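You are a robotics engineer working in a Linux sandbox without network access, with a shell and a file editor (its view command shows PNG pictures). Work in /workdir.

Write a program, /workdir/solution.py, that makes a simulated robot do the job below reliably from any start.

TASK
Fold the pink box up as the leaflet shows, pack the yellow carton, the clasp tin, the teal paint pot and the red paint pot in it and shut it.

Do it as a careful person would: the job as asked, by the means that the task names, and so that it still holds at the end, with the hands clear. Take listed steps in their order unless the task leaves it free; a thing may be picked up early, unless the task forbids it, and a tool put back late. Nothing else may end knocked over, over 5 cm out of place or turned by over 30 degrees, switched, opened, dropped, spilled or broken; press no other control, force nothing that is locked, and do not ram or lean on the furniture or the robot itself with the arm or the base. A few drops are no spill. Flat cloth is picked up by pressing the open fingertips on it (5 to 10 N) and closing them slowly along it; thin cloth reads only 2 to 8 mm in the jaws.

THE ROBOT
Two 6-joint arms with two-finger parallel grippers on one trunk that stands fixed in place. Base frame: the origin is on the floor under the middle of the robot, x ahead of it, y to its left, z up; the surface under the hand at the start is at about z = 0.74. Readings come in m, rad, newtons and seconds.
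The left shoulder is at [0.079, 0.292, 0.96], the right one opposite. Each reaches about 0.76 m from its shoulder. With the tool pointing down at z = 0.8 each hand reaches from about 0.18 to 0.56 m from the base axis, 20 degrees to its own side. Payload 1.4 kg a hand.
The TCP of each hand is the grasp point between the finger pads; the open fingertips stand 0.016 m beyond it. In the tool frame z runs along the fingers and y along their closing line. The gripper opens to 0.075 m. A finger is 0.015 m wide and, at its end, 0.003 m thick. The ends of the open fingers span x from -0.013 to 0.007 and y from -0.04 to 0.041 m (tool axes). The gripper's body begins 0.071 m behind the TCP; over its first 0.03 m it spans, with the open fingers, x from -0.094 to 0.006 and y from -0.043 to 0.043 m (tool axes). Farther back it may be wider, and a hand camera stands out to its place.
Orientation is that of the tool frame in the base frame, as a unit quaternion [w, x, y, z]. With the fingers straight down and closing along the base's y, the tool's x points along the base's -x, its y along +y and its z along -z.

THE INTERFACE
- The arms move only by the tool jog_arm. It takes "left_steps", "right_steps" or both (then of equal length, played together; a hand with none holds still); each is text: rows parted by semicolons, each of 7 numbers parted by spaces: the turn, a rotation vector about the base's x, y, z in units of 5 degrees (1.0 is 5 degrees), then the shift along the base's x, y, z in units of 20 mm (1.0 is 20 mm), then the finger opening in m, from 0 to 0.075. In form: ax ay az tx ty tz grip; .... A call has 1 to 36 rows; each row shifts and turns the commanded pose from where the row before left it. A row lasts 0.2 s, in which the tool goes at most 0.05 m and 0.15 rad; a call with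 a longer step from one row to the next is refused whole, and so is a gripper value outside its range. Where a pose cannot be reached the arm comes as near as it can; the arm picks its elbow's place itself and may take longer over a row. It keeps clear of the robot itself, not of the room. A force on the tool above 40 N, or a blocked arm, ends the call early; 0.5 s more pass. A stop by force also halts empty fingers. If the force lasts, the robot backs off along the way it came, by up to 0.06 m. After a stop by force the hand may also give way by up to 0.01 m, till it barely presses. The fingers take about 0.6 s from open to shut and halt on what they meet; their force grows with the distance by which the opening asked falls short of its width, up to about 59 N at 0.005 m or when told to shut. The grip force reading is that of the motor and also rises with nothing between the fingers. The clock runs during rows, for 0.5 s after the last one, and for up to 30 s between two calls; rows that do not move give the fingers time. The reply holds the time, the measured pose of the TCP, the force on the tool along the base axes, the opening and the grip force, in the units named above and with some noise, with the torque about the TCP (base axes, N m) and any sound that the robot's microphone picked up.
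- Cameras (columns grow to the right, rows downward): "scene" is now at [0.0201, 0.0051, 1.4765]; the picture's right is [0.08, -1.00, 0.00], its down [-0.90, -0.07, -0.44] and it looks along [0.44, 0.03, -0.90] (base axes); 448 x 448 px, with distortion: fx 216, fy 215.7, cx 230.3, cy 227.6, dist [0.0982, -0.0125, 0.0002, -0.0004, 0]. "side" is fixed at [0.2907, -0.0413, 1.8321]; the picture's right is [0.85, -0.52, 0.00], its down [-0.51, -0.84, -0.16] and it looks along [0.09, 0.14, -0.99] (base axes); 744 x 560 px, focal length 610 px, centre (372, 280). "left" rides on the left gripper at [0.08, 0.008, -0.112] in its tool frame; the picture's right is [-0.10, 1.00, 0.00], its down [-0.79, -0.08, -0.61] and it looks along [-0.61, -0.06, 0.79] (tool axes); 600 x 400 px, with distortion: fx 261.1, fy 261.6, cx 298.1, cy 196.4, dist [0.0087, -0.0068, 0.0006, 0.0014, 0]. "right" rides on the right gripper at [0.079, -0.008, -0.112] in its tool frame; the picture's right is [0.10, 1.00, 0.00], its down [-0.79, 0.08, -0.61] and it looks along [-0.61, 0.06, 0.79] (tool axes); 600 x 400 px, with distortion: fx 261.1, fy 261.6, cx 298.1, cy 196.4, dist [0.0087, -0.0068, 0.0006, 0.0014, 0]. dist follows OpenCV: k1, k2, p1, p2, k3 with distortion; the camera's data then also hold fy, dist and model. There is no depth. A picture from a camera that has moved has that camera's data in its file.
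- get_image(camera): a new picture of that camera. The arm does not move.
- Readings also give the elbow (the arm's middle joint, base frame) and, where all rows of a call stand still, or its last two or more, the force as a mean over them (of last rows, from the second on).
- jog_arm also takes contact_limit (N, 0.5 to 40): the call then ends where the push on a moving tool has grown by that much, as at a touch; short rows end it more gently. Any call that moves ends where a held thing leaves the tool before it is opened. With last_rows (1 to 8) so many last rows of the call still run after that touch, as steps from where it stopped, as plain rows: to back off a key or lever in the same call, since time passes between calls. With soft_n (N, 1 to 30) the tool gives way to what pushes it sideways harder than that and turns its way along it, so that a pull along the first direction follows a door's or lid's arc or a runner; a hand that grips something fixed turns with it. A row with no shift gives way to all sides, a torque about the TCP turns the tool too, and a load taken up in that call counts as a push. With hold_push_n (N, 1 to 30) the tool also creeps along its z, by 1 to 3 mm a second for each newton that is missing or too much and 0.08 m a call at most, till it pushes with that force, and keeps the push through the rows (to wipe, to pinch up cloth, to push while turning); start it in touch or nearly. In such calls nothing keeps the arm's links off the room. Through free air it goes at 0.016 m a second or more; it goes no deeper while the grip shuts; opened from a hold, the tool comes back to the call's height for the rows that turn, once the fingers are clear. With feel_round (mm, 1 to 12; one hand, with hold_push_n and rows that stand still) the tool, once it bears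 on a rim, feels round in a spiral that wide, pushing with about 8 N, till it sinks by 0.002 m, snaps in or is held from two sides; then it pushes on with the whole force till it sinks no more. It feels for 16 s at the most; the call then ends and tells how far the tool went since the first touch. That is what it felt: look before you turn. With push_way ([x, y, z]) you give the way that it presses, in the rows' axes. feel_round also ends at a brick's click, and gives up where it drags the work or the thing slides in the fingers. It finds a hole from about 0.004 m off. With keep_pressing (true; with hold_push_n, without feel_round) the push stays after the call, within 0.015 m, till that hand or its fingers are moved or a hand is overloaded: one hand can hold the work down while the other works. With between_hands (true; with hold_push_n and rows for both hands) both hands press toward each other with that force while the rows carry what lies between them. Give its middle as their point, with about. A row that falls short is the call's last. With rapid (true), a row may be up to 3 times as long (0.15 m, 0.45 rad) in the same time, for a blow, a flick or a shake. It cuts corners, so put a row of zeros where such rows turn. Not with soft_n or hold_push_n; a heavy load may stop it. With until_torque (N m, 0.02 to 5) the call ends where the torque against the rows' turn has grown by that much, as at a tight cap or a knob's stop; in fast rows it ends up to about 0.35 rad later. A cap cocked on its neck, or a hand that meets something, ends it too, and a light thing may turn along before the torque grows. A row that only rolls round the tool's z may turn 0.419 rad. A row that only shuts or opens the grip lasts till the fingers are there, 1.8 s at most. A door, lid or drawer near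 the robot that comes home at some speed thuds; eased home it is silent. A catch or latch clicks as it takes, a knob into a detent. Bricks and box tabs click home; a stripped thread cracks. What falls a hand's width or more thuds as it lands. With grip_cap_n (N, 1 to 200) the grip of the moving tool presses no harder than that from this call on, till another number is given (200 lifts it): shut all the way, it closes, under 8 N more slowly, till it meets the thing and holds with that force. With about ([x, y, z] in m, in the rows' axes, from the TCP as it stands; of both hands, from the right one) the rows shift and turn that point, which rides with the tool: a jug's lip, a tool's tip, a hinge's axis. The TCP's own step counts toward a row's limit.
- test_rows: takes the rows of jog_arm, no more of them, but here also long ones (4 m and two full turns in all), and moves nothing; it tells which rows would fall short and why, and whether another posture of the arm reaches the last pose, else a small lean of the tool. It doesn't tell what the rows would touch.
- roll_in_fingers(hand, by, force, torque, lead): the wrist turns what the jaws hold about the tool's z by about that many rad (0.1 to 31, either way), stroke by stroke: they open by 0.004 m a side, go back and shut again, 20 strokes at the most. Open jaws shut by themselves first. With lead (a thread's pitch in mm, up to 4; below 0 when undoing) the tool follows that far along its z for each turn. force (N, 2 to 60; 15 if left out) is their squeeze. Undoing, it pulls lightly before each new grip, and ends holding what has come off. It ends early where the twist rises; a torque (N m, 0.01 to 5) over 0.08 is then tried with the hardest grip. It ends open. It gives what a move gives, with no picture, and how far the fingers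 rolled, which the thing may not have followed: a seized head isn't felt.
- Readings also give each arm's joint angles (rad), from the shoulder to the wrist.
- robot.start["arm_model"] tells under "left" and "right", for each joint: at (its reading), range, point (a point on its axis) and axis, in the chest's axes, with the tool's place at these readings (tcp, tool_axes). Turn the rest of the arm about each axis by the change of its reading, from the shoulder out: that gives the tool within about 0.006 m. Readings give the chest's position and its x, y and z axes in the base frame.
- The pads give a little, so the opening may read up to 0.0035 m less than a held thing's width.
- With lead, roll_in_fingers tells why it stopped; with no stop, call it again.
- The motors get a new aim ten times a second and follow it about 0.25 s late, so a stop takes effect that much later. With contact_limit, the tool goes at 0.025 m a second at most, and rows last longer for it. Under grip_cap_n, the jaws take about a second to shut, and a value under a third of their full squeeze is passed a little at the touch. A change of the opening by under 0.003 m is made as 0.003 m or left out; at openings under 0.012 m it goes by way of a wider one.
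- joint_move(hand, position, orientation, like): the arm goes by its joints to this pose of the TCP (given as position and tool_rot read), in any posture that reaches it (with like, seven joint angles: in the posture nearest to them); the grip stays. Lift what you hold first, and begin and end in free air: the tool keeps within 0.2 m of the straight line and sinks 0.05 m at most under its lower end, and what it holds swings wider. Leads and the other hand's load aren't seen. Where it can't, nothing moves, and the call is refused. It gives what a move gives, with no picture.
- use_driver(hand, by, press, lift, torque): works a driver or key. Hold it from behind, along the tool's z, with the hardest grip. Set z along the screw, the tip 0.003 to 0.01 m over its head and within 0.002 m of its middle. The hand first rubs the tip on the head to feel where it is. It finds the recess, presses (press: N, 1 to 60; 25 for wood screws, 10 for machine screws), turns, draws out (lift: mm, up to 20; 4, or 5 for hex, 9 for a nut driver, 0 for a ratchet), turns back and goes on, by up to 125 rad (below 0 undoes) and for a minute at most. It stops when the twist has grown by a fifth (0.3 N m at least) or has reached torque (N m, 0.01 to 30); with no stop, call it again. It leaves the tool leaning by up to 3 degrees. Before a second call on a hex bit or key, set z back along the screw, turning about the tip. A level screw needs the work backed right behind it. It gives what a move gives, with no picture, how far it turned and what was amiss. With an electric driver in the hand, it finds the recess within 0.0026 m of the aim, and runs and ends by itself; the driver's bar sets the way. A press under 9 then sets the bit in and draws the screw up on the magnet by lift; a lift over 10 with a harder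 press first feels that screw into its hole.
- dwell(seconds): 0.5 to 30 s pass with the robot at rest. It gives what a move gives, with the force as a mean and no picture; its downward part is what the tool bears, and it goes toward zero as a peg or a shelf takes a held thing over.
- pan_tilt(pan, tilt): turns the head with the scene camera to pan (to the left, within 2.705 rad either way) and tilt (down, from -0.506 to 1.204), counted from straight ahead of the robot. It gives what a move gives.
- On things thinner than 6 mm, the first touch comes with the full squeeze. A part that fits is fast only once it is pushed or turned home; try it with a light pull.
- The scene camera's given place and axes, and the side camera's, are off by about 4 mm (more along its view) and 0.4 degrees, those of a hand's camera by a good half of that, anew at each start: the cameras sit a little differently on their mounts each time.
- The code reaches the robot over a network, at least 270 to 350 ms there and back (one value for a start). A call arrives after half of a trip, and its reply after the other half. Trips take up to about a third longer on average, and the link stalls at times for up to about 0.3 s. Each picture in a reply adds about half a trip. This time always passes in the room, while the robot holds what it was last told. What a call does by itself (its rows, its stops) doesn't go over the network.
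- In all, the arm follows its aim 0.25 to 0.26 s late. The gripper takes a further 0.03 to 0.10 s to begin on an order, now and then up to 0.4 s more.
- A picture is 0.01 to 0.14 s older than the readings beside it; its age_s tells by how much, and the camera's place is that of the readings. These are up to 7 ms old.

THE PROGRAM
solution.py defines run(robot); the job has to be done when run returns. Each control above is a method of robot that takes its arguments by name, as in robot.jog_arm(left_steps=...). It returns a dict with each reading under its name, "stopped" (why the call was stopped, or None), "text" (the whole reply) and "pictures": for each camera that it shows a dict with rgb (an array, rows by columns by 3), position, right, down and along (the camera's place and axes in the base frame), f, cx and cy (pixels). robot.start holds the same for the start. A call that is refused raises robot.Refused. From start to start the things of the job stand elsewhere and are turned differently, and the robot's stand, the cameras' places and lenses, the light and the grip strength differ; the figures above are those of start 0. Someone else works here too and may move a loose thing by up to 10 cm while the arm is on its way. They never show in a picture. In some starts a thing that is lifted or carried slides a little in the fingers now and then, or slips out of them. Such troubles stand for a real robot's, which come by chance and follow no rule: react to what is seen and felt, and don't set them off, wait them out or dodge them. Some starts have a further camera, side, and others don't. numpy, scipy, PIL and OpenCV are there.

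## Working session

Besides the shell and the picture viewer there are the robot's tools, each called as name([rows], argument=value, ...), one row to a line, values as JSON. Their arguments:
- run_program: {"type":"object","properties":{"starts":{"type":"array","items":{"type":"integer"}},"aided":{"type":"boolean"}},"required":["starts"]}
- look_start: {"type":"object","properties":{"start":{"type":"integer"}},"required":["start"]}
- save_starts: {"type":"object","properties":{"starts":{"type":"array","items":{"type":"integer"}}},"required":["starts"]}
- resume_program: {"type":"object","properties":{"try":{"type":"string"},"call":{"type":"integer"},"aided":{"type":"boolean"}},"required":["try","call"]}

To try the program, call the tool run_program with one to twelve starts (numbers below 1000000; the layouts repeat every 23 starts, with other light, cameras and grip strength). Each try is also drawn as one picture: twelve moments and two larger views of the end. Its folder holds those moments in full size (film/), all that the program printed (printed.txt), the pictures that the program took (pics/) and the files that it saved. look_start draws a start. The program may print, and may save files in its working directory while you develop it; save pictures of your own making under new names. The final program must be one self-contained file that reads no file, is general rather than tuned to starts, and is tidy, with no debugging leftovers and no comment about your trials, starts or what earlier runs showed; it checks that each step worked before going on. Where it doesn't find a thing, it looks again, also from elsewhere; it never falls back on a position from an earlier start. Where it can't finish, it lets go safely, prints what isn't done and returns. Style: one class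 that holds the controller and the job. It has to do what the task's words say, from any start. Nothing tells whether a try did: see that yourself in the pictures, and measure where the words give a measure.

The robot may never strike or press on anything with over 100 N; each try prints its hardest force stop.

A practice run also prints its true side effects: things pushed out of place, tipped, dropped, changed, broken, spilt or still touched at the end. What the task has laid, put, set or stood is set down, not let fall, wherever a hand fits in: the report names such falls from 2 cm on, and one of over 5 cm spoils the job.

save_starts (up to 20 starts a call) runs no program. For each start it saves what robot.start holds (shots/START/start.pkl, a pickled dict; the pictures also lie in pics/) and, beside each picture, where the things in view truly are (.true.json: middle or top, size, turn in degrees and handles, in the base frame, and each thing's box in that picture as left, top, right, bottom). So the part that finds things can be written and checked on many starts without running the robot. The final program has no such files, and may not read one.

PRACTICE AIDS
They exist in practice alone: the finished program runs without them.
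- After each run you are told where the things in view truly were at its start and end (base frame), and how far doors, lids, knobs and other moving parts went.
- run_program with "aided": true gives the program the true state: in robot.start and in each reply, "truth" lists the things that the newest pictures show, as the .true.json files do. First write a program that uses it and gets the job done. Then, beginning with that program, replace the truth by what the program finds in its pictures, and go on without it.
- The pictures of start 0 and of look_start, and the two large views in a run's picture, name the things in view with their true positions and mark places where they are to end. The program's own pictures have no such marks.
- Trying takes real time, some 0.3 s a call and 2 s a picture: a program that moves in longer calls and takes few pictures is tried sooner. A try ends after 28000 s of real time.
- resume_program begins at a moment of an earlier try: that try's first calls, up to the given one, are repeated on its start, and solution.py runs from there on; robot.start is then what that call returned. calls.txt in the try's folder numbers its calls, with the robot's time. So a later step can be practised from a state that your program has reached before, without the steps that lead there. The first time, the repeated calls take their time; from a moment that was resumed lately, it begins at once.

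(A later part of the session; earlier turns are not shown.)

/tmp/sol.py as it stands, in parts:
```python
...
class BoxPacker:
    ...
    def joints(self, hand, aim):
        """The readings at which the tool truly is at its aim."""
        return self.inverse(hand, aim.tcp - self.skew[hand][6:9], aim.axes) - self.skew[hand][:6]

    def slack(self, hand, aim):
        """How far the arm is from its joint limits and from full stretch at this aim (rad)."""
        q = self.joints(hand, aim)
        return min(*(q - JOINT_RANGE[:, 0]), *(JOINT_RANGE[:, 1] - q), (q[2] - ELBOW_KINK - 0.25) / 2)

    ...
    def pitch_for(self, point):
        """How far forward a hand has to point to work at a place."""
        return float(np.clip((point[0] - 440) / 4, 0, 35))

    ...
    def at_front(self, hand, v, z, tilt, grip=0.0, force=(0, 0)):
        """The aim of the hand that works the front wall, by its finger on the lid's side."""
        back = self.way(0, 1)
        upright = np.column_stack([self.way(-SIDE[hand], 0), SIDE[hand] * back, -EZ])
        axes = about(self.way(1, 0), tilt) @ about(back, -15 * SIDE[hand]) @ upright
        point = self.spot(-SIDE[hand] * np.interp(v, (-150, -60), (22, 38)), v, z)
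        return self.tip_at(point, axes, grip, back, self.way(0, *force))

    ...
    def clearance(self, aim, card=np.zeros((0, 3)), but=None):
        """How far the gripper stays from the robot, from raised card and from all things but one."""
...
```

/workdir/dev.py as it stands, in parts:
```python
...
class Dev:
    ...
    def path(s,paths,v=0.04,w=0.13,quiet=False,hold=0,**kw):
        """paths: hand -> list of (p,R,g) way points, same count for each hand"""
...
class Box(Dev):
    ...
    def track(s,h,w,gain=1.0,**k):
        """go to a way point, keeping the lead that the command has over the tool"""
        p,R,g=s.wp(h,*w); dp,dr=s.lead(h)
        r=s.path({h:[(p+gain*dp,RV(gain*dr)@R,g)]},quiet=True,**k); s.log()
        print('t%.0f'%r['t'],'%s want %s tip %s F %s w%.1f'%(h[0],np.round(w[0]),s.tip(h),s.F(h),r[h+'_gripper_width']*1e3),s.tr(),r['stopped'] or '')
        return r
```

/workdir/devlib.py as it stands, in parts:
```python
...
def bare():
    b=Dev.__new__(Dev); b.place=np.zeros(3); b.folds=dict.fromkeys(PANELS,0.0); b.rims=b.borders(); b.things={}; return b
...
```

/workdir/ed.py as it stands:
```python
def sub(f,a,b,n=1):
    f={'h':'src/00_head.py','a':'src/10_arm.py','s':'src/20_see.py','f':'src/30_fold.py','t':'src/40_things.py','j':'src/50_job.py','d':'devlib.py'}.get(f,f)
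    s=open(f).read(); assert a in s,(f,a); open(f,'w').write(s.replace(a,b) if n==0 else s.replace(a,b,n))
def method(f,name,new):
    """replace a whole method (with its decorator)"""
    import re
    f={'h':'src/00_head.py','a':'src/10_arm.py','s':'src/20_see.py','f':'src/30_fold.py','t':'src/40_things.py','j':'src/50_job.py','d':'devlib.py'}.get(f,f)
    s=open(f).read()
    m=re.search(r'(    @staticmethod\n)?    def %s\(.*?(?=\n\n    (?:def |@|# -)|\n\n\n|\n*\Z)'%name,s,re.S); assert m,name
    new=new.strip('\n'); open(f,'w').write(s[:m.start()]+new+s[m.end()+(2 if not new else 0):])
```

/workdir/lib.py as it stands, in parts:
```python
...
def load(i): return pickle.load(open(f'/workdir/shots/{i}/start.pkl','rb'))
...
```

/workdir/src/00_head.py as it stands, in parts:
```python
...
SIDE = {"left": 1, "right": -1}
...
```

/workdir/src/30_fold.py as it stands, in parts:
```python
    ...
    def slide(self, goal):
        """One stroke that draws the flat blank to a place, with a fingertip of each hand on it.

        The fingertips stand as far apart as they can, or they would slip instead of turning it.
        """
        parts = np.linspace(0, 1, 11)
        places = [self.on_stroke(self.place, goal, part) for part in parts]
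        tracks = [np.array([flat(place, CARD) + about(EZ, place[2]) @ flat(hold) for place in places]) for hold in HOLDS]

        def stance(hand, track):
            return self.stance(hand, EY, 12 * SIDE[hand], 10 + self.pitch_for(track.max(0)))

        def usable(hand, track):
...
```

```bash
cd /workdir; python - <<'EOF'
from ed import *
sub('f','12 * SIDE[hand], 10 + self.pitch_for(track.max(0)))','12 * SIDE[hand], min(33, 10 + self.pitch_for(track.max(0))))')
sub('f','''        The fingertips stand as far apart as they can, or they would slip instead of turning it.
''','''        The fingertips stand as far apart as they can, or they would slip instead of turning it,
        and they are steep enough for their pads to bear on the card.
''')
EOF
show(){ awk -v a=$2 -v b=$3 '{ if (match($0,/^#[0-9]+/)) n=substr($0,2,RLENGTH-1)+0; if (n>=a && n<=b) print }' runs/$1/log.txt | sed 's/<fold_front//; s/<attempt//; s/  */ /g' | cut -c1-190; }; declare -f show > show.sh; show 058_start56 214 262
```

```text
#215 t405 travel<park<grasp_side r tip [ 320.5 -125.5 266.8] err [-1.2 2.8 1.8] F [0 2 2] w0 | 370 50 1 y-88 t0
#216 t408 travel<grasp_side l tip [-83.7 18.4 12.9] err [ 2.7 -1.7 -1.1] F [0 0 2] w44 | 370 50 1 y-88 t0
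#217 t409 settle<grasp_side l tip [-86.2 19.2 13.4] err [ 0.3 -0.8 -0.6] F [1 2 0] w44 | 370 50 1 y-88 t0
#218 t412 grasp_side l tip [-86.4 18.5 13.2] err [ 0.2 -1.4 -0.8] F [-1 -3 1] w2 LS=90 | 370 49 2 y-88 t0
#219 t416 carry l tip [-69.4 -14.2 13.3] err [-1.3 1.7 -0.7] F [-1 1 2] w2 | 402 43 1 y-45 t0
#220 t416 settle<carry l tip [-68.3 -16. 13.7] err [-0.2 -0.1 -0.3] F [1 4 0] w2 | 401 43 2 y-45 t0
#221 t420 travel<glance r tip [ -5. -54.6 151.4] err [0.8 1.4 1.6] F [ 1 -6 -1] w0 | 401 42 2 y-45 t0
 LOOK #222 share 0.88 [403.3 39.5 -44.7] err [ 2.3 -2.5 0.3] 
#223 t426 travel<roll_front r tip [ 22.8 -178.5 12.8] err [0.9 0.6 0.8] F [0 0 3] w0 | 401 42 2 y-45 t0
#224 t427 roll_front l tip [-86.9 18.3 68.7] err [-0.5 -0.4 -0.3] F [ 1 0 -3] w2 LS=74 | 398 44 32 y-44 t16
#225 t429 roll_front r tip [ 23.2 -164.5 8.8] err [1.2 0.7 0.9] F [ 1 -4 2] w0 FW=2 | 401 49 30 y-44 t16
#226 t432 roll_front r tip [ 24.5 -153.4 32.5] err [ 2.3 -0.3 -0.3] F [ 0 -4 -5] w0 l tip [-91.3 22. 11.5] err [-4.5 3.1 -2.6] F [-3 3 14] w2 LS=90 FW=16 WT=10 IW=9 | 402 48 1 y-44 t0
#227 t433 roll_front r tip [ 26.2 -144.2 45.9] err [ 2.7 -2. -2.5] F [ 0 -2 -2] w0 FW=23 WT=13 IW=11 | 402 48 1 y-44 t0
#228 t434 roll_front r tip [ 27.5 -128.7 61. ] err [1.3 1.2 0.1] F [-1 -3 -3] w8 LFE=87 FW=39 IW=9 | 403 48 1 y-44 t0
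#229 t436 roll_front r tip [ 28.2 -114.1 69.7] err [-1.2 2.1 2.3] F [-1 -6 1] w21 FW=57 IW=7 | 403 48 1 y-44 t0
#230 t437 roll_front r tip [ 31.1 -96.7 71.9] err [-1.8 4.2 3.4] F [-3 -5 2] w34 LFE=89 RFE=85 FW=74 | 403 48 1 y-44 t0
#231 t438 roll_front r tip [ 34.6 -79.8 73.1] err [-1.3 4.7 3.5] F [-1 -5 2] w34 RFE=88 FW=86 WT=11 | 403 48 1 y-44 t0
#232 t439 roll_front r tip [ 37.7 -66.1 71.3] err [-0.2 2.8 1.9] F [-1 -7 3] w37 RFE=93 FW=91 WT=17 IW=11 | 403 48 1 y-44 t0
#233 t440 roll_front r tip [ 37.2 -52.4 58.3] err [-0.6 2.9 1.8] F [-2 -7 5] w44 LFE=93 RFE=98 WT=40 IW=14 | 403 48 1 y-43 t0
#234 t442 roll_front r tip [ 37.4 -47.4 41.7] err [-0.4 5.5 3.2] F [-1 -6 8] w51 RS=84 LFE=97 WT=64 | 403 48 1 y-43 t0
#235 t443 roll_front r tip [ 38.2 -48.5 25.6] err [0.3 5.6 0.5] F [ 0 -7 8] w41 RS=91 LFE=93 RFE=94 WT=98 | 404 48 1 y-43 t0
 >> #236 stopped in row 2 (right hand): the held thing left the tool; the commanded pose is now the measured one
#237 t446 move l tip [-90.8 22.8 11.3] err [-4.3 3.8 -2.7] F [ 0 0 14] w2 r tip [ 38.8 -52.1 13.2] err [ 0.7 4.6 -1.2] F [-1 -8 5] w29 LFE=91 RFE=91 IW=48 | 404 49 1 y-43 t0
#237 t446 roll_front r tip [ 38.8 -52.1 13.2] err [ 0.7 4.6 -1.2] F [-1 -8 5] w29 | 404 49 1 y-43 t0
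 >> #238 stopped in row 1 (right hand): the held thing left the tool; the commanded pose is now the measured one
#239 t448 move l tip [-90.8 22.4 11.2] err [-4.2 3.4 -2.8] F [ 0 0 14] w2 r tip [ 39.1 -52.8 5.8] err [ 1. 3.9 -0.2] F [1 4 5] w27 IW=57 | 404 49 1 y-43 t0
#239 t448 roll_front r tip [ 39.1 -52.8 5.8] err [ 1. 3.9 -0.2] F [1 4 5] w27 | 404 49 1 y-43 t0
#240 t449 roll_front r tip [ 38.5 -52.3 6.4] err [0.4 4.4 0.4] F [-1 -6 1] w28 | 404 49 1 y-43 t0
#241 t450 latch r tip [ 39.1 -56. 8.3] err [ 1.1 3.7 -1.7] F [ 0 4 -4] w22 RS=89 LFE=90 RFE=90 FW=89 WT=87 IW=76 | 404 49 2 y-43 t0
#242 t451 latch r tip [ 38.2 -63.5 12.2] err [ 0.1 -3.3 -2.8] F [ 0 -3 -6] w9 WT=72 IW=109 | 403 49 4 y-44 t2
#243 t452 latch r tip [ 38.2 -63.5 12.3] err [ 0.1 -3.3 -2.7] F [ 0 -2 -6] w9 | 403 49 4 y-44 t2
#244 t453 latch r tip [ 37.4 -64.6 6.3] err [-0.6 -4.3 -4.7] F [ 0 -3 10] w9 | 403 48 1 y-44 t0
#245 t454 latch r tip [ 37.1 -63.9 8.3] err [-0.8 -3.6 -3.7] F [ 2 5 -4] w9 | 403 48 2 y-44 t0
#246 t456 latch r tip [ 38.2 -61.4 10.9] err [ 0.2 4.4 -1.1] F [0 4 0] w56 FW=86 WT=67 IW=75 | 403 48 1 y-44 t0
#247 t457 latch r tip [ 36.5 -65.5 60.6] err [-1.4 0.4 -1.5] F [ 0 1 -3] w56 RS=85 LFE=88 RFE=83 FW=52 WT=55 IW=59 | 401 48 1 y-45 t0
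#248 t461 travel<press<latch r tip [ 29.4 -67.8 57.7] err [-0.6 0.1 -0.3] F [0 0 2] w0 | 401 48 1 y-45 t0
#249 t463 press<latch r tip [ 30.9 -63.2 44.1] err [ 0.7 4.5 -3.9] F [ 1 5 14] w0 RS=90 RFE=88 FW=55 WT=56 IW=66 | 401 48 1 y-45 t0
#250 t464 let_go<latch r tip [ 29.6 -69.5 75.1] err [-0.4 -1.4 -2.8] F [ 0 0 -2] w0 RS=85 RFE=84 FW=52 IW=60 | 401 48 1 y-45 t0
#251 t468 travel<latch r tip [ 37.5 -65. 61.9] err [-0.5 0.9 -0.1] F [ 0 -2 2] w56 | 401 48 1 y-45 t0
#252 t470 latch r tip [ 36.6 -86.9 12.8] err [ -1.4 -19.8 0.8] F [ 1 -2 4] w56 RS=82 LFE=82 RFE=78 FW=6 WT=63 | 401 48 1 y-45 t0
#253 t471 latch r tip [ 37.4 -97.3 12.3] err [ -0.6 -35.2 2.1] F [ -1 -15 7] w22 RFE=52 FW=-0 WT=68 IW=43 | 403 52 1 y-43 t0
#254 t472 latch r tip [ 37.5 -103.2 14.9] err [ -0.6 -40.6 -0.3] F [ 0 -18 1] w9 LS=92 RS=85 RFE=42 WT=70 IW=30 | 403 53 2 y-43 t0
#255 t474 latch r tip [ 37.2 -102.9 15.2] err [ -0.9 -40.4 0. ] F [ 2 -9 -1] w10 WT=62 IW=37 | 404 53 2 y-43 t0
#256 t475 latch r tip [ 37.1 -106.4 10.3] err [ -1. -43.7 -0.9] F [ 1 -9 17] w10 RS=87 RFE=39 WT=45 IW=55 | 404 53 1 y-43 t0
#257 t476 latch r tip [ 36.6 -107.6 12.3] err [ -1.5 -44.7 0.1] F [ 4 -2 4] w5 WT=49 IW=49 | 404 53 1 y-43 t0
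#258 t478 latch r tip [ 37.9 -81.9 10.2] err [ -0.1 -15. -1.8] F [ 1 3 -1] w56 RS=82 RFE=61 FW=5 WT=58 IW=54 | 404 53 1 y-43 t0
#259 t479 latch r tip [ 39. -67.5 60.7] err [ 0.8 -1.4 -1.3] F [ 0 0 -2] w56 FW=14 WT=56 | 404 53 1 y-43 t0
#260 t483 travel<press<latch r tip [ 28.6 -67.1 56.7] err [-1.4 0.9 -1.3] F [0 0 1] w0 | 403 53 1 y-43 t0
#261 t484 settle<press<latch r tip [ 29.3 -69.6 55.8] err [-0.6 -1.5 -2.2] F [1 6 0] w0 | 403 53 1 y-43 t0
#262 t485 settle<press<latch r tip [ 29.6 -68.9 57.1] err [-0.3 -0.8 -0.9] F [-1 1 -1] w0 | 403 53 1 y-43 t0
```

```bash
cd /workdir; . ./show.sh; for s in 47 49 50 52 53 54 55 56 57 58 59; do echo "-- $s"; grep -n "latch\|click" runs/058_start$s/log.txt | head -10 | sed -n '1,10p' | awk 'NR==2||NR==4||NR==5||NR==6||NR==7||NR==8||NR==9' | sed 's/<fold_front//; s/<attempt//; s/  */ /g; s/^[0-9]*://; s/ t[0-9]* latch r//; s/[LR][FB]E=[0-9]* //g; s/[LR]S=[0-9]* //g; s/| [0-9]* -*[0-9]* / |z/' | cut -c1-130; done | head -90
```

```text
-- 47
#458 tip [ 39.1 -62. 12.4] err [ 1. -1.9 -2.6] F [ 0 3 -5] w8 WT=70 IW=110  |z2 y-43 t0
#460 tip [ 38.3 -63.7 8.3] err [ 0.3 -3.6 -2.7] F [-2 -4 11] w9 WT=75 IW=105  |z1 y-44 t0
#461 tip [ 38.1 -62.8 10.8] err [ 0.1 -2.7 -1.2] F [ 0 3 -3] w9  |z2 y-44 t0
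#462 tip [ 37.8 -64.4 11.2] err [-0.1 1.6 -0.8] F [ 0 5 -1] w56 WT=77 IW=102  |z1 y-44 t0
#463 tip [ 38. -65.2 61.4] err [ 0.1 0.8 -0.6] F [ 0 1 -2] w56  |z1 y-44 t0
#464 t902 travel<press<latch r tip [ 31. -65.7 60. ] err [0.9 2.3 2. ] F [0 0 2] w0  |z1 y-44 t0
#465 t903 settle<press<latch r tip [ 30.4 -68.1 56.4] err [ 0.3 -0.1 -1.6] F [ 0 9 -2] w0 WT=78 IW=101  |z1 y-44 t0
-- 49
#208 tip [ 38.7 -61.4 12.7] err [ 0.5 -1.3 -2.2] F [0 3 0] w8 IW=110  |z3 y-44 t1
 >> #210 heard: click, click
#210 tip [ 39.1 -63.2 7.6] err [ 1. -3.1 -3.3] F [ 0 4 11] w9 WT=80 IW=100  |z1 y-44 t0
#211 tip [ 38.6 -62.1 9.5] err [ 0.5 -1.9 -2.4] F [-1 -3 -4] w9  |z2 y-44 t0
#212 tip [ 38.6 -64.3 11.2] err [ 0.6 1.5 -0.7] F [ 0 5 -2] w56  |z1 y-44 t0
#213 tip [ 39.3 -65.5 61.9] err [ 1.4 0.4 -0.1] F [-1 0 -2] w56  |z1 y-44 t0
#214 t414 let_go<latch r tip [ 38.7 -64.7 121.1] err [ 0.8 1.3 -0.9] F [ 0 3 -2] w56  |z1 y-44 t0
-- 50
#295 tip [ 46.9 -54.2 23.6] err [9.1 5.2 8.6] F [ 2 4 -6] w17 FW=89 WT=91 IW=70  |z3 y-43 t1
#297 tip [ 44.6 -58.7 17.9] err [7. 0.9 6.9] F [ 1 3 11] w18  |z1 y-44 t0
#298 tip [ 45. -57.6 20.5] err [7.2 2. 8.4] F [ 1 1 -4] w15 WT=81 IW=85  |z2 y-44 t0
#299 tip [ 45.3 -59.6 22.2] err [ 7.5 5.7 10.1] F [ 1 4 -2] w56 FW=86 WT=76 IW=60  |z1 y-44 t0
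#300 tip [ 43.6 -68.8 71.4] err [ 5.9 -3.1 9.3] F [-1 0 -2] w56 FW=52 WT=56 IW=43  |z1 y-44 t0
#301 t590 travel<press<latch r tip [ 24.4 -72.9 53.7] err [-5.6 -4.4 -4.3] F [1 2 3] w0 FW=48 WT=62 IW=46  |z1 y-44 t0
#302 t591 settle<press<latch r tip [ 26.7 -72.5 54.7] err [-3.3 -4.2 -3.3] F [-1 1 -1] w0  |z1 y-44 t0
-- 52
#226 tip [ 38.6 -60.1 12.8] err [ 0.4 -0. -2.2] F [ 1 6 -5] w9 WT=70 IW=110  |z3 y-44 t1
#228 tip [ 38. -60.8 8.2] err [ 0.1 -0.7 -2.8] F [ 0 -1 11] w9  |z1 y-45 t0
#229 tip [ 37.2 -60.5 9.8] err [-0.8 -0.4 -2.2] F [ 2 5 -5] w9  |z2 y-45 t0
#230 tip [ 37.8 -65.7 11.8] err [-0.1 0.3 -0.2] F [ 0 0 -1] w56 IW=107  |z1 y-45 t0
#231 tip [ 36.9 -65.9 61.6] err [-1. 0.1 -0.4] F [ 1 1 -2] w56  |z1 y-45 t0
#232 t438 travel<press<latch r tip [ 30.9 -67. 58.7] err [0.8 1. 0.8] F [ 0 -1 2] w0  |z1 y-45 t0
#233 t439 press<latch r tip [ 31.6 -67. 46. ] err [ 1.5 1. -2. ] F [-1 -4 12] w0  |z1 y-45 t0
-- 53
#280 tip [ 38.3 -61.5 12.3] err [ 0.1 -1.5 -2.6] F [1 5 0] w8 IW=110  |z3 y-44 t1
#282 tip [ 38.8 -62.9 7.9] err [ 0.7 -2.8 -3.1] F [ 0 -3 7] w9 WT=72  |z1 y-44 t0
#283 tip [ 38.8 -62.2 10.2] err [ 0.6 -2.1 -1.8] F [0 3 0] w8  |z2 y-44 t0
#284 tip [ 37.8 -65.3 11.4] err [-0.3 0.7 -0.6] F [ 1 5 -1] w56 WT=75 IW=104  |z1 y-44 t0
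#285 tip [ 37.2 -65.2 62.7] err [-0.9 0.8 0.7] F [ 0 -3 -1] w56  |z1 y-44 t0
#286 t532 travel<press<latch r tip [ 29.4 -68. 58.9] err [-0.7 -0. 0.9] F [0 5 0] w0 WT=76 IW=102  |z1 y-44 t0
 >> #287 heard: click, click
-- 54
#207 tip [ 39.8 -60.3 12.1] err [ 1.7 -0.2 -2.9] F [ 0 1 -7] w8 WT=70 IW=110  |z5 y-44 t2
#209 tip [ 38.3 -61.4 5. ] err [ 0.3 -1.3 -6. ] F [0 2 6] w9  |z1 y-44 t0
#210 tip [ 39.8 -61.2 8.4] err [ 1.7 -1.1 -3.6] F [ 1 4 -6] w8  |z2 y-44 t1
#211 tip [ 39. -66.4 11.6] err [ 1. -0.5 -0.4] F [ 0 -1 0] w56 IW=108  |z1 y-44 t0
#212 tip [ 38.5 -66.5 61.3] err [ 0.5 -0.4 -0.7] F [ 0 -1 -2] w56  |z1 y-44 t0
#213 t414 travel<press<latch r tip [ 29.1 -67.3 58.9] err [-0.9 0.7 0.9] F [ 0 -3 2] w0  |z1 y-44 t0
#214 t416 press<latch r tip [ 31.2 -66.4 47. ] err [ 1. 1.6 -1. ] F [ 0 2 16] w0  |z1 y-44 t0
-- 55
#279 tip [ 37.5 -59.6 16.9] err [-0.4 0.4 1.9] F [1 4 2] w8 WT=72 IW=108  |z1 y-43 t0
 >> #281 heard: click, click
#281 tip [ 36.7 -62. 9.3] err [-1.2 -1.8 -1.7] F [-2 -2 10] w9 WT=80 IW=100  |z1 y-43 t0
#282 tip [ 36.6 -60.7 11.5] err [-1.3 -0.7 -0.6] F [ 1 5 -6] w9  |z2 y-44 t0
#283 tip [ 37.7 -65.9 12.4] err [-0.2 0.1 0.4] F [ 0 3 -2] w56  |z1 y-44 t0
#284 tip [ 36.6 -67.7 61.8] err [-1.3 -1.7 -0.2] F [ 1 1 -3] w56  |z1 y-44 t0
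#285 t551 let_go<latch r tip [ 39.9 -67.7 123. ] err [ 2. -1.8 1. ] F [ 0 1 -3] w56  |z1 y-44 t0
-- 56
#242 tip [ 38.2 -63.5 12.2] err [ 0.1 -3.3 -2.8] F [ 0 -3 -6] w9 WT=72 IW=109  |z4 y-44 t2
#244 tip [ 37.4 -64.6 6.3] err [-0.6 -4.3 -4.7] F [ 0 -3 10] w9  |z1 y-44 t0
#245 tip [ 37.1 -63.9 8.3] err [-0.8 -3.6 -3.7] F [ 2 5 -4] w9  |z2 y-44 t0
#246 tip [ 38.2 -61.4 10.9] err [ 0.2 4.4 -1.1] F [0 4 0] w56 FW=86 WT=67 IW=75  |z1 y-44 t0
#247 tip [ 36.5 -65.5 60.6] err [-1.4 0.4 -1.5] F [ 0 1 -3] w56 FW=52 WT=55 IW=59  |z1 y-45 t0
#248 t461 travel<press<latch r tip [ 29.4 -67.8 57.7] err [-0.6 0.1 -0.3] F [0 0 2] w0  |z1 y-45 t0
#249 t463 press<latch r tip [ 30.9 -63.2 44.1] err [ 0.7 4.5 -3.9] F [ 1 5 14] w0 FW=55 WT=56 IW=66  |z1 y-45 t0
-- 57
#231 tip [ 40.6 -61.7 12.4] err [ 2.4 -1.5 -2.5] F [-1 -1 -7] w8 WT=71 IW=109  |z4 y-43 t2
#233 tip [ 38.5 -62.8 7.4] err [ 0.5 -2.6 -3.6] F [ 0 -2 6] w9  |z1 y-44 t0
#234 tip [ 39.1 -62. 9.4] err [ 1. -1.9 -2.6] F [ 0 -1 -6] w8  |z2 y-44 t0
#235 tip [ 38.4 -64.8 12. ] err [0.4 1.1 0. ] F [ 0 3 -2] w56  |z1 y-44 t0
#236 tip [ 37.4 -64.4 60.5] err [-0.6 1.6 -1.5] F [ 0 0 -2] w56  |z1 y-44 t0
#237 t444 travel<press<latch r tip [ 29.4 -67.5 59.4] err [-0.7 0.5 1.4] F [0 0 3] w0 IW=108  |z1 y-44 t0
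#238 t445 settle<press<latch r tip [ 29.6 -68.6 57.7] err [-0.5 -0.5 -0.3] F [-2 -4 1] w0  |z1 y-44 t0
-- 58
#237 tip [ 39. -61.2 13.9] err [ 0.9 -1.1 -1.1] F [-1 -3 -5] w8 FW=90 WT=71 IW=109  |z4 y-45 t1
 >> #239 heard: click, click
#239 tip [ 39.1 -62.2 7.6] err [ 1. -2.2 -3.4] F [ 0 2 10] w9 WT=80 IW=100  |z1 y-45 t0
#240 tip [ 40.1 -61.9 10.4] err [ 1.9 -1.8 -1.5] F [-1 -7 -3] w8  |z2 y-45 t1
#241 tip [ 38.3 -66.7 11.2] err [ 0.2 -0.7 -0.8] F [ 1 5 -2] w56  |z2 y-45 t0
#242 tip [ 38.4 -67.5 62.4] err [ 0.4 -1.6 0.4] F [ 0 1 -3] w56  |z2 y-45 t0
#243 t473 let_go<latch r tip [ 38.5 -66.9 122.5] err [ 0.4 -0.9 0.5] F [ 0 -1 -3] w56  |z2 y-45 t0
-- 59
#234 tip [ 40.3 -60.3 15.8] err [ 2.3 -0.2 0.8] F [ 0 2 -6] w8 WT=71 IW=109  |z4 y-44 t2
#236 tip [ 39.9 -61.9 9.5] err [ 1.8 -1.8 -1.5] F [ 1 -3 6] w9  |z1 y-44 t0
#237 tip [ 41. -60.4 12.1] err [ 2.8 -0.3 0.1] F [-1 -4 -5] w8  |z2 y-44 t0
#238 tip [ 40.6 -66.9 13.5] err [ 2.6 -0.8 1.5] F [ 0 4 -1] w56  |z1 y-44 t0
#239 tip [ 40.1 -68.7 63.1] err [ 2.1 -2.6 1.1] F [-1 0 -2] w56  |z1 y-44 t0
#240 t458 travel<press<latch r tip [ 28.7 -66.4 57.7] err [-1.3 1.6 -0.3] F [-1 0 2] w0 IW=108  |z1 y-44 t0
#241 t459 settle<press<latch r tip [ 29.5 -69. 56.1] err [-0.5 -1. -1.9] F [1 3 0] w0  |z1 y-44 t0
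```

```bash
cd /workdir; . ./show.sh; show 058_start50 276 295 | sed 's/[LR][FB]E=[0-9]* //g' | cut -c1-200;  grep -n "click" runs/058_start{52,54,57,59,47}/log.txt | cut -c1-80; show 058_start52 233 248 | sed 's/[LR][FB]E=[0-9]* //g' | cut -c1-140
```

```text
#276 t553 settle<roll_front r tip [ 20.7 -174.4 14.3] err [-1.8 4.1 2.2] F [-1 1 -4] w0 | 406 -2 2 y-45 t0
#277 t554 settle<roll_front r tip [ 24.4 -169.3 18.6] err [2.1 9.1 6.3] F [-1 0 0] w0 | 406 -2 2 y-45 t0
#278 t555 settle<roll_front r tip [ 23.7 -171.9 16. ] err [1.6 6.7 3.8] F [-1 0 2] w0 | 406 -2 2 y-45 t0
#279 t557 roll_front l tip [-87.8 18.1 67.6] err [-2.9 -0.9 -1.4] F [ 1 0 -3] w2 LS=75 | 401 2 33 y-45 t16
#280 t558 roll_front r tip [ 26.1 -159.2 11.4] err [3.9 5.5 3.2] F [ 0 -3 0] w0 FW=2 | 404 6 31 y-44 t16
#281 t561 roll_front r tip [ 29.6 -147.6 37.9] err [7.1 5.1 4.8] F [ 0 0 -5] w0 l tip [-90.9 21.1 10.9] err [-5.8 1.9 -3.1] F [ 2 4 12] w2 LS=89 FW=16 WT=12 IW=10 | 405 3 1 y-44 t0
#282 t562 roll_front r tip [ 29.7 -139.9 51.8] err [5.9 1.9 3.1] F [ 1 1 -2] w0 FW=23 WT=14 | 405 3 1 y-44 t0
#283 t564 roll_front r tip [ 30.5 -127.2 67.8] err [4.1 2.4 6.6] F [ 2 -1 -3] w8 FW=40 | 405 3 2 y-44 t0
#284 t565 roll_front r tip [ 32.6 -112.5 75. ] err [3. 3.4 7.5] F [-2 -6 1] w22 RS=76 FW=56 WT=11 IW=8 | 406 4 1 y-44 t0
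#285 t566 roll_front r tip [ 37.3 -97.4 76.8] err [4.1 3.3 8.1] F [-1 -5 1] w34 FW=70 | 406 4 1 y-43 t0
#286 t568 roll_front r tip [ 41.6 -80. 79.1] err [5.4 4.2 9.4] F [-1 -4 1] w34 FW=82 WT=10 IW=7 | 406 4 1 y-43 t0
#287 t569 roll_front r tip [ 45.3 -65.3 78.6] err [7.1 3.3 9. ] F [-1 -4 2] w36 FW=91 | 406 4 1 y-43 t0
#288 t570 roll_front r tip [ 45.8 -51.3 65.7] err [7.6 3.6 8.9] F [-1 -7 5] w44 WT=28 IW=14 | 406 4 1 y-43 t0
#289 t572 roll_front r tip [ 45.2 -43.5 51.4] err [ 7. 8.8 12.6] F [ 0 -5 6] w51 RS=81 WT=50 | 407 4 1 y-43 t0
#290 t573 roll_front r tip [ 45.3 -45.1 36. ] err [ 7.3 8.4 10.7] F [-1 -4 5] w41 RS=88 WT=83 | 407 4 1 y-43 t0
#291 t574 roll_front r tip [ 45.7 -47.7 25.6] err [ 7.9 8.4 11. ] F [-1 -6 8] w30 RS=90 WT=98 IW=31 | 407 4 1 y-43 t0
#292 t576 roll_front r tip [ 45.8 -48.4 17.9] err [ 8.1 7.8 11.8] F [ 1 -5 7] w27 IW=47 | 407 4 1 y-43 t0
#293 t577 roll_front r tip [ 46.3 -48. 18.6] err [ 8.5 8.2 12.5] F [-1 -3 2] w28 | 407 4 1 y-43 t0
#294 t578 latch r tip [ 45.8 -52. 19.4] err [8. 7.2 9.4] F [ 0 -2 -2] w21 LS=91 IW=58 | 407 4 2 y-43 t0
#295 t579 latch r tip [ 46.9 -54.2 23.6] err [9.1 5.2 8.6] F [ 2 4 -6] w17 FW=89 WT=91 IW=70 | 407 4 3 y-43 t1
runs/058_start52/log.txt:227:   >> #246 heard: click, click
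runs/058_start54/log.txt:208:   >> #227 heard: click, click
runs/058_start57/log.txt:234:   >> #252 heard: click, click
runs/058_start59/log.txt:237:   >> #257 heard: click, click
runs/058_start47/log.txt:450:   >> #468 heard: click, click
#233 t439 press<latch r tip [ 31.6 -67. 46. ] err [ 1.5 1. -2. ] F [-1 -4 12] w0 | 399 -29 1 y-45 t0
#234 t440 let_go<latch r tip [ 29.5 -68.3 77.3] err [-0.6 -0.3 -0.6] F [ 0 1 -3] w0 | 399 -29 1 y-45 t0
#235 t444 travel<latch r tip [ 38. -65.5 62.9] err [0. 0.3 0.9] F [ 0 -4 1] w56 IW=106 | 398 -29 1 y-45 t0
#236 t446 latch r tip [ 38.4 -65. 12.7] err [0.4 0.8 0.7] F [-1 0 2] w56 | 398 -29 1 y-45 t0
#237 t448 latch r tip [ 38.8 -54.5 10.7] err [0.8 5.2 0.7] F [-1 -5 2] w20 | 398 -29 1 y-45 t0
#238 t449 latch r tip [ 39.3 -61.1 12.1] err [ 1.2 -1. -2.8] F [-1 -1 -7] w8 FW=90 IW=111 | 398 -29 2 y-45 t0
#239 t450 latch r tip [ 39.2 -61. 14.2] err [ 1.2 -0.8 -0.8] F [-1 -2 -4] w9 IW=109 | 398 -29 3 y-45 t1
#240 t452 latch r tip [ 39.6 -61.6 8.5] err [ 1.5 -1.5 -2.4] F [-1 -4 12] w9 WT=78 IW=103 | 398 -29 1 y-45 t0
#241 t453 latch r tip [ 39.8 -61.4 10.1] err [ 1.7 -1.2 -1.8] F [-2 -5 -3] w8 | 398 -29 2 y-45 t0
#242 t455 latch r tip [ 37.9 -66.1 11.2] err [-0.1 -0.1 -0.9] F [-1 2 -1] w56 IW=101 | 398 -29 1 y-45 t0
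#243 t456 latch r tip [ 37.5 -65.9 60.6] err [-0.5 0.1 -1.4] F [ 1 1 -3] w56 | 398 -29 1 y-45 t0
#244 t460 travel<press<latch r tip [ 29.6 -67. 59.4] err [-0.5 1. 1.4] F [0 0 2] w0 | 398 -29 1 y-45 t0
#245 t461 settle<press<latch r tip [ 30.2 -68.2 57.3] err [ 0.2 -0.3 -0.7] F [0 3 0] w0 | 398 -30 1 y-45 t0
 >> #246 heard: click, click
#246 t462 press<latch r tip [ 31.6 -66.8 44.1] err [ 1.5 1.1 -3.8] F [-2 -3 17] w0 WT=84 IW=95 | 398 -30 1 y-45 t0
#247 t464 let_go<latch r tip [ 30.5 -69.1 75.8] err [ 0.5 -1.1 -2.2] F [ 0 0 -2] w0 | 398 -30 1 y-45 t0
#248 t465 let_go<latch r tip [ 30.5 -69.4 135.3] err [ 0.5 -1.4 -2.7] F [-1 -3 -1] w0 | 398 -30 1 y-45 t0
== MARK fold_front call 249 t467 LS=90 RS=89 FW=89 WT=84 IW=95 | 398 -30 1 y-45 t0
```

```bash
cd /workdir; . ./show.sh; show 058_start50 266 277 | sed 's/[LR][FB]E=[0-9]* //g' | cut -c1-240; grep -n ">>" runs/058_start50/log.txt | head; python - <<'EOF'
from devlib import *
import glob
for f in glob.glob('states/*.pkl'):
    if os.path.getmtime(f)<time.time()-5000: continue
    st=pickle.load(open(f,'rb'))
    if st['name']=='fold_ears' and st['n']==266:
        b=bare(); b.__dict__.update(st['d']); b.place=np.array([406,-2,-45.]); print(b.lane); np.set_printoptions(precision=3); print(b.skew)
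        for a in [(-179,12,30),(-120,60,38),(-43,6,0)]:
            aim=b.at_front('right',*a); print(b.joints('right',aim), b.slack('right',aim), b.clearance(aim))
EOF
```

```text
#267 t530 travel<park<grasp_side r tip [ 257.9 -140.2 259.8] err [-1.9 -9.2 -5. ] F [0 1 2] w0 | 374 -11 1 y-86 t0
#268 t534 travel<grasp_side l tip [-89.7 19.5 13.7] err [-3. -0.5 -0.3] F [0 0 3] w44 | 374 -11 1 y-86 t0
#269 t535 settle<grasp_side l tip [-87.7 20. 13.3] err [-1.1 0.1 -0.7] F [-3 -4 0] w44 | 374 -11 1 y-86 t0
#270 t538 grasp_side l tip [-86.6 19.2 12.5] err [ 0. -0.7 -1.5] F [0 0 0] w2 LS=90 | 375 -10 2 y-86 t0
#271 t541 carry l tip [-80.2 -9.9 12.4] err [ 0.7 0.5 -1.6] F [ 0 1 -1] w2 | 407 -3 2 y-45 t0
#272 t542 settle<carry l tip [-80.6 -10.9 13. ] err [ 0.4 -0.6 -1. ] F [ 2 3 -1] w2 | 406 -3 2 y-45 t0
#273 t546 travel<glance r tip [ 8.3 -39.9 132. ] err [-7.5 -6. -4. ] F [-1 -6 -2] w0 | 406 -2 2 y-45 t0
 LOOK #274 share 0.87 [402.4 -5.5 -44.3] err [-3.6 -3.5 0.7] 
#275 t552 travel<roll_front r tip [ 15.9 -184. 6.3] err [-6.7 -5.1 -5.6] F [-2 0 2] w0 | 406 -2 2 y-45 t0
#276 t553 settle<roll_front r tip [ 20.7 -174.4 14.3] err [-1.8 4.1 2.2] F [-1 1 -4] w0 | 406 -2 2 y-45 t0
#277 t554 settle<roll_front r tip [ 24.4 -169.3 18.6] err [2.1 9.1 6.3] F [-1 0 0] w0 | 406 -2 2 y-45 t0
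82:   >> #102 stopped in row 8 (left hand): the force on the tool passed its limit at 40 N (the readings are from after the stop); the commanded pose is now the measured one
97:   >> #118 stopped in row 12 (left hand): the force on the tool passed its limit at 40 N (the readings are from after the stop); the commanded pose is now the measured one
308:   >> #330 stopped in row 6 (right hand): the held thing left the tool; the commanded pose is now the measured one
333:   >> #353 right hand out of reach, approached as far as the arm can: row 12 (row 12: the arm would meet the other arm; short by 0.014 m and 0.017 rad)
-8.0
{'left': array([-0.002,  0.005, -0.001,  0.016, -0.013, -0.009,  4.932, -0.289, -0.998,  1.112, -0.669, -4.361,  0.002, -0.003,  0.001]), 'right': array([-0.007,  0.013, -0.003,  0.021, -0.011,  0.073,  5.132, -5.787,  1.498, -0.436, -0.802,  0.205,  0.002, -0.003,  0.001])}
[ 0.511  0.201  2.835 -0.363  1.189 -1.907] 0.1515193864363984 22.89005394400209
[ 0.534  0.114  2.7   -0.293  1.168 -1.866] 0.1930790112265326 71.29302571351047
[ 0.627  0.791  1.584  0.779  1.324 -1.815] 0.24364352028838554 95.0
```

```bash
cd /workdir; . ./show.sh; show 058_start50 100 121 | sed 's/[LR][FB]E=[0-9]* //g; s/<lay_blank//' | cut -c1-200; python - <<'EOF'
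import glob,re,numpy as np
E=[]
for f in sorted(glob.glob('/workdir/runs/058*/log.txt')):
    e=[]
    for l in open(f):
        if l.startswith('#') and l.split()[2].startswith('travel'):
            e+=[np.linalg.norm([float(x) for x in m.split()]) for m in re.findall(r'err \[([^\]]*)\]',l)]
    print(f[-15:-8],np.percentile(e,[50,90,97,100]).round(1),end='; ')
EOF
```

```text
#100 t204 travel<press<slide l tip [ -0.7 265.8 13.7] err [-0.7 -0.3 1.2] F [1 1 4] w0 r tip [ 0.7 -140.9 13. ] err [ 0.6 -1. 0.4] F [0 0 2] w0 | 462 -66 2 y22 t0
#101 t206 press<slide l tip [ -2.2 267.7 2.4] err [-2.2 1.7 -0. ] F [-1 3 18] w0 r tip [ -1.9 -140.1 0.8] err [-1.8 -0.2 -1.6] F [-2 0 12] w0 | 462 -66 2 y22 t0
 >> #102 stopped in row 8 (left hand): the force on the tool passed its limit at 40 N (the readings are from after the stop); the commanded pose is now the measured one
#102 t208 slide STOP l tip [ 26.2 257.7 4.9] err [0. 0. 0.] F [0 0 2] w0 r tip [ -33.1 -139.6 4. ] err [0. 0. 0.] F [-3 1 2] w0 | 453 -77 1 y14 t0
#103 t210 let_go<slide l tip [ 24.4 261.8 61.5] err [-1.8 3.8 -3.3] F [ 0 -1 -3] w0 r tip [ -40.8 -137.4 59.3] err [-7.2 2.1 -4.4] F [ 0 0 -2] w0 | 453 -77 2 y14 t0
#104 t212 travel<park<look l tip [-286.6 247. 262.3] err [-3.7 1.9 -2.7] F [ 0 0 -2] w0 | 453 -77 2 y14 t0
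#105 t215 travel<glance<look r tip [-22.3 18. 140.9] err [-7.6 -3.1 -1.6] F [-3 -5 -2] w0 | 453 -77 2 y14 t0
 LOOK #106 share 0.12 [398.6 -56.7 -22.3] err [-54.4 20.3 -36.3] 
#107 t219 travel<park<overview r tip [ -48.9 -265.7 262.1] err [-5.3 -4. -2.6] F [1 1 2] w0 | 453 -77 2 y14 t0
#108 t222 travel<swing_aside<overview l tip [-386.7 359.3 262.7] err [-3.1 2.7 -2.2] F [0 0 0] w0 r tip [ -28.3 -411.9 260.9] err [-7.3 -2.1 -3.9] F [1 0 1] w0 | 453 -77 2 y14 t0
#111 t226 travel<park<overview l tip [-288.2 247.4 262.3] err [-5.2 2.3 -2.7] F [0 0 0] w0 r tip [ -48.5 -264.7 261.8] err [-4.9 -3. -3. ] F [ 0 -1 -1] w0 | 453 -77 2 y14 t0
#112 t230 travel<glance<look r tip [-18.5 30.7 139.7] err [-7.9 0.5 -2.8] F [-5 -2 -1] w0 | 453 -77 2 y14 t0
 LOOK #113 share 0.89 [450.5 -79.7 14.5] err [-2.5 -2.7 0.5] 
#114 t233 travel<press<slide l tip [-46.6 270. 10.5] err [-1.6 3.7 -1.9] F [1 1 3] w0 r tip [ 47.8 -139.1 9.4] err [-6.8 0.8 -2.7] F [-1 0 2] w0 | 453 -77 2 y14 t0
#115 t234 settle<press<slide l tip [-45.2 267.1 11.9] err [-0.1 1. -0.6] F [-2 2 2] w0 r tip [ 49.4 -139.5 9.7] err [-5.3 0.5 -2.6] F [-4 0 0] w0 | 453 -77 2 y14 t0
#116 t235 settle<press<slide r tip [ 54.1 -139.8 12. ] err [-0.9 0.1 -0.5] F [ 3 -1 0] w0 | 453 -77 2 y14 t0
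#117 t237 press<slide l tip [-46.7 268.2 1.9] err [-1.6 2.1 -0.5] F [-5 3 27] w0 r tip [ 52.4 -140.2 1. ] err [-2.6 -0.4 -1.5] F [-1 0 15] w0 | 453 -77 2 y14 t0
 >> #118 stopped in row 12 (left hand): the force on the tool passed its limit at 40 N (the readings are from after the stop); the commanded pose is now the measured one
#118 t240 slide STOP l tip [ 10.5 265. 3.7] err [0. 0. 0.] F [ 2 -1 2] w0 r tip [ -13.8 -147.3 4.4] err [0. 0. 0.] F [-3 -1 2] w0 | 432 -90 2 y-2 t0
#119 t242 let_go<slide l tip [ 10.1 267.7 61.9] err [-0.5 2.4 -1.8] F [ 0 0 -3] w0 r tip [ -22.5 -145.1 59. ] err [-8.3 2.1 -5. ] F [ 0 -1 -3] w0 | 431 -90 2 y-2 t0
#120 t245 travel<park<look l tip [-308.5 204.4 262.6] err [-2.1 1.6 -2.4] F [-1 -1 -4] w0 | 431 -90 2 y-2 t0
#121 t247 travel<glance<look r tip [-21.1 15.1 139.9] err [-6.4 -3.9 -2.5] F [0 0 1] w0 | 431 -90 2 y-2 t0
 LOOK #122 share 0.11 [413.4 -58.8 -34.9] err [-17.6 31.2 -32.9] 
start47 [ 2.   3.7  5.  16.9]; start49 [1.8 3.1 4.  4.5]; start50 [ 3.2 10.  10.5 11.9]; start51 [2.1 3.5 4.4 4.7]; start52 [1.9 3.1 3.4 4.4]; start53 [2.4 3.8 4.5 7.1]; start54 [1.7 3.  3.8 6.4]; start55 [2.8 5.1 6.3 7.5]; start56 [ 2.   3.8  6.  16.3]; start57 [ 2.2  3.1  4.  10. ]; start58 [2.  3.2 3.9 4.2]; start59 [1.8 2.6 3.6 5.3]; 
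```

```bash
cd /workdir; . ./show.sh; show 058_start57 402 437 | sed 's/[LR][FB]E=[0-9]* //g; s/<close//' | cut -c1-190; grep "LOOK" runs/058_start47/log.txt | tail -7
```

```text
#402 t773 travel<park<look l tip [ 144.5 -253.6 261.6] err [ 1.4 -0.2 -3.4] F [0 1 1] w43 | 403 24 1 y-180 t0
#403 t777 travel<glance<look r tip [ 13.6 48.8 143.1] err [-0.3 -4.1 0.7] F [ 6 5 -1] w0 | 403 24 1 y-180 t0
 LOOK #404 share 0.84 [ 398.5 27.7 -179.1] err [-4.5 3.7 0.9] 
#405 t781 travel<park<swing_lid r tip [147.7 303.7 264.8] err [-0.1 -1.9 -0.1] F [-2 0 2] w0 | 403 24 1 y-180 t0
#406 t784 travel<press<swing_lid l tip [ 1. -66.7 56.3] err [ 1.1 -0.7 -1.7] F [ 2 -1 2] w0 r tip [ -1. 291.4 7.1] err [-1. -0.3 2.2] F [-1 0 1] w0 | 403 24 1 y-180 t0
#407 t785 settle<press<swing_lid l tip [ 0.4 -65.8 57.6] err [ 0.4 0.2 -0.5] F [2 0 0] w0 r tip [ 0.1 291.7 5. ] err [0.1 0. 0. ] F [ 5 -2 3] w0 | 403 24 1 y-180 t0
#408 t787 press<swing_lid l tip [ 0.2 -67.6 44.7] err [ 0.2 -1.5 -3.3] F [ 1 0 10] w0 | 403 24 1 y-180 t0
#409 t794 swing_lid r tip [-0.2 7.2 79.9] err [-0.3 -6.2 1.6] F [3 2 2] w0 BW=90 LID=64 | 403 24 1 y-180 t0
#410 t797 swing_lid r tip [ 3.6 43.4 63.2] err [3.1 1.9 9.3] F [ 1 13 29] w74 LID=54 | 403 24 1 y-180 t0
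 >> #411 stopped in row 1 (right hand): the force on the tool passed its limit at 44 N (the readings are from after the stop); the commanded pose is now the measured one
#412 t799 move l tip [ -0.2 -66.3 44.4] err [-0.2 -0.2 -3.4] F [ 0 -1 7] w0 | 402 28 1 y-180 t0
#412 t799 settle<swing_lid STOP r tip [ 3.5 41.1 66.4] err [-0.2 -0.1 -0. ] F [ 4 7 12] w75 | 402 28 1 y-180 t0
#413 t802 swing_lid l tip [ 0.5 -117. 84. ] err [ 0.4 -0.8 -3.7] F [ 0 1 -3] w0 | 402 28 1 y-180 t0
#414 t804 tuck_flap l tip [ 0.4 -55.6 116.6] err [ 0.4 -4.4 -5. ] F [ 4 -2 1] w30 LID=53 FL=56 | 402 29 1 y-180 t0
#415 t805 settle<tuck_flap l tip [ 0.3 -54.7 117.6] err [ 0.3 -3.6 -4.1] F [ 4 -5 -1] w31 | 403 29 1 y-180 t0
#416 t806 settle<tuck_flap l tip [ 0.4 -54.2 118.9] err [ 0.4 -3.1 -2.8] F [ 6 -6 -1] w31 | 403 29 1 y-180 t0
#417 t807 settle<tuck_flap l tip [ 0.3 -53.5 118.4] err [ 0.3 -2.4 -3.4] F [ 8 -5 -2] w31 | 403 29 1 y-180 t0
#418 t809 both<tuck_flap l tip [ 0.9 -58.8 89.3] err [ 1. -4.4 -2.3] F [ 5 -14 4] w31 r tip [ 2.9 43.2 51.9] err [ 2.7 1.6 -1.9] F [ 2 11 15] w75 BW=84 LID=71 FL=52 | 403 29 2 y
#419 t810 both<tuck_flap l tip [ 0.9 -52.4 75.4] err [ 1.1 -9.8 -7.4] F [ -1 -22 3] w31 r tip [ 2.9 48.9 46.3] err [ 2.8 7.7 -6.3] F [ 3 16 11] w74 BW=87 LID=87 FL=44 | 404 25 17 y180 
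#420 t811 settle<tuck_flap l tip [ 0.1 -49.9 75.8] err [ 0.2 -7.4 -7. ] F [ 4 -23 0] w31 r tip [ 2.4 48.8 48.2] err [ 2.2 7.3 -4.3] F [ 4 19 10] w74 | 404 22 17 y180 t13
#421 t812 settle<tuck_flap l tip [ 0.1 -48.6 76.5] err [ 0.2 -6. -6.4] F [ 7 -27 -2] w32 r tip [ 2.3 48.3 48. ] err [ 2.2 6.9 -4.6] F [-4 21 13] w74 | 404 22 17 y180 t13
#422 t813 settle<tuck_flap l tip [ -0.1 -48.2 76.7] err [ 0. -5.6 -6.1] F [ 5 -27 -1] w32 r tip [ 2.2 47.6 48.3] err [ 2.2 6.3 -4.3] F [ 0 24 14] w74 | 404 22 17 y180 t13
#423 t816 both<tuck_flap l tip [ -2.2 -53.8 55.6] err [-1.9 -5. -6. ] F [ 1 -22 2] w32 r tip [ 0.1 47.3 43.3] err [ 0.2 8.6 -4.1] F [ 2 20 16] w75 FL=34 | 406 16 7 y179 t5
#424 t817 settle<tuck_flap l tip [ -2.5 -53.3 55.6] err [-2.4 -4.6 -6. ] F [ 4 -21 -3] w32 | 406 16 7 y179 t4
#425 t818 settle<tuck_flap l tip [ -2.7 -52.6 55.6] err [-2.5 -4. -6.1] F [ 4 -24 -2] w32 | 406 16 7 y179 t4
#426 t819 settle<tuck_flap l tip [ -2.5 -52.3 56.5] err [-2.2 -3.8 -5.3] F [ 1 -23 -9] w32 | 406 15 7 y179 t4
#427 t822 tuck_flap r tip [ 3.7 30.7 35.4] err [ 3.6 -5. -6.2] F [1 3 6] w75 l tip [ -1.2 -55.6 108.5] err [-1.6 25.8 30.1] F [-3 1 -3] w30 LID=94 LW=96 RW=97 FL=-56 | 401 33 1 y-180 t
#428 t824 travel<press<tuck_flap l tip [ 0.8 -46.1 55. ] err [ 0.7 -0.9 -2.4] F [1 0 3] w0 | 401 33 1 y-180 t0
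#429 t825 settle<press<tuck_flap l tip [ 0. -45.4 56.4] err [ 0.1 -0.3 -1.2] F [-2 1 0] w0 | 401 33 1 y180 t0
#430 t826 press<tuck_flap l tip [ 1.7 -48.5 42.1] err [ 1.7 -3.2 -5.3] F [-3 0 5] w0 | 401 33 1 y180 t0
#431 t828 tuck_flap r tip [ -3.2 38.3 101.4] err [ -3.1 -16.7 -0.5] F [ 0 -2 -2] w75 | 401 34 1 y-180 t0
#432 t830 let_go<tuck_flap l tip [ -0.1 -45.4 105.1] err [-0.1 -0.3 -2.4] F [ 0 0 -2] w0 BW=84 LID=72 FL=-34 | 401 33 1 y-180 t0
#433 t833 travel<park<look l tip [ 138.6 -255.9 261. ] err [-0.4 -1.1 -4. ] F [1 1 0] w0 BW=78 LID=61 FL=-30 | 401 34 1 y180 t0
#434 t835 travel<glance<look r tip [ 30.8 -4.1 140.2] err [ 0.6 3. -9.5] F [-5 -5 0] w0 LID=57 | 401 35 1 y180 t0
 LOOK #435 share 0.86 [ 400.4 38.2 -180.2] err [ -0.6 3.2 -360.2] BW 100/78 LID 77/57
 LOOK #435 share 0.71 [ 400.4 38.9 -180.2] err [ -0.6 3.9 -360.2] BW 86/78 LID 91/57
== MARK close call 436 t839 RS=90 FW=89 WT=86 IW=93 LID=57 LW=96 RW=97 FL=-29 | 401 35 1 y180 t0
#437 t840 release<withdraw l tip [ 145.1 -242.8 261.1] err [0. 0. 0.] F [ 1 -1 -1] w0 | 401 35 1 y180 t0
   LOOK #604 share 0.86 [ 403.8  107.8 -180.6] err [  -3.2    4.8 -360.6] 
   LOOK #623 share 0.86 [ 402.8  108.2 -180.4] err [  -4.2    5.2 -360.4] 
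   LOOK #643 share 0.86 [ 400.6  107.4 -180.1] err [  -6.4    4.4 -360.1] 
   LOOK #676 share 0.70 [ 405.8  113.4 -180.9] err [   0.8    6.4 -359.9] BW 91/52 LID 89/58
   LOOK #676 share 0.74 [ 405.9  113.3 -180.9] err [   0.9    6.3 -359.9] BW 79/52 LID 37/58
   LOOK #708 share 0.73 [ 404.5   83.2 -194. ] err [   0.5    5.2 -360. ] BW 92/52 LID 88/58
   LOOK #708 share 0.66 [ 403.4   83.6 -192.7] err [  -0.6    5.6 -358.7] BW 78/52 LID 102/58
```

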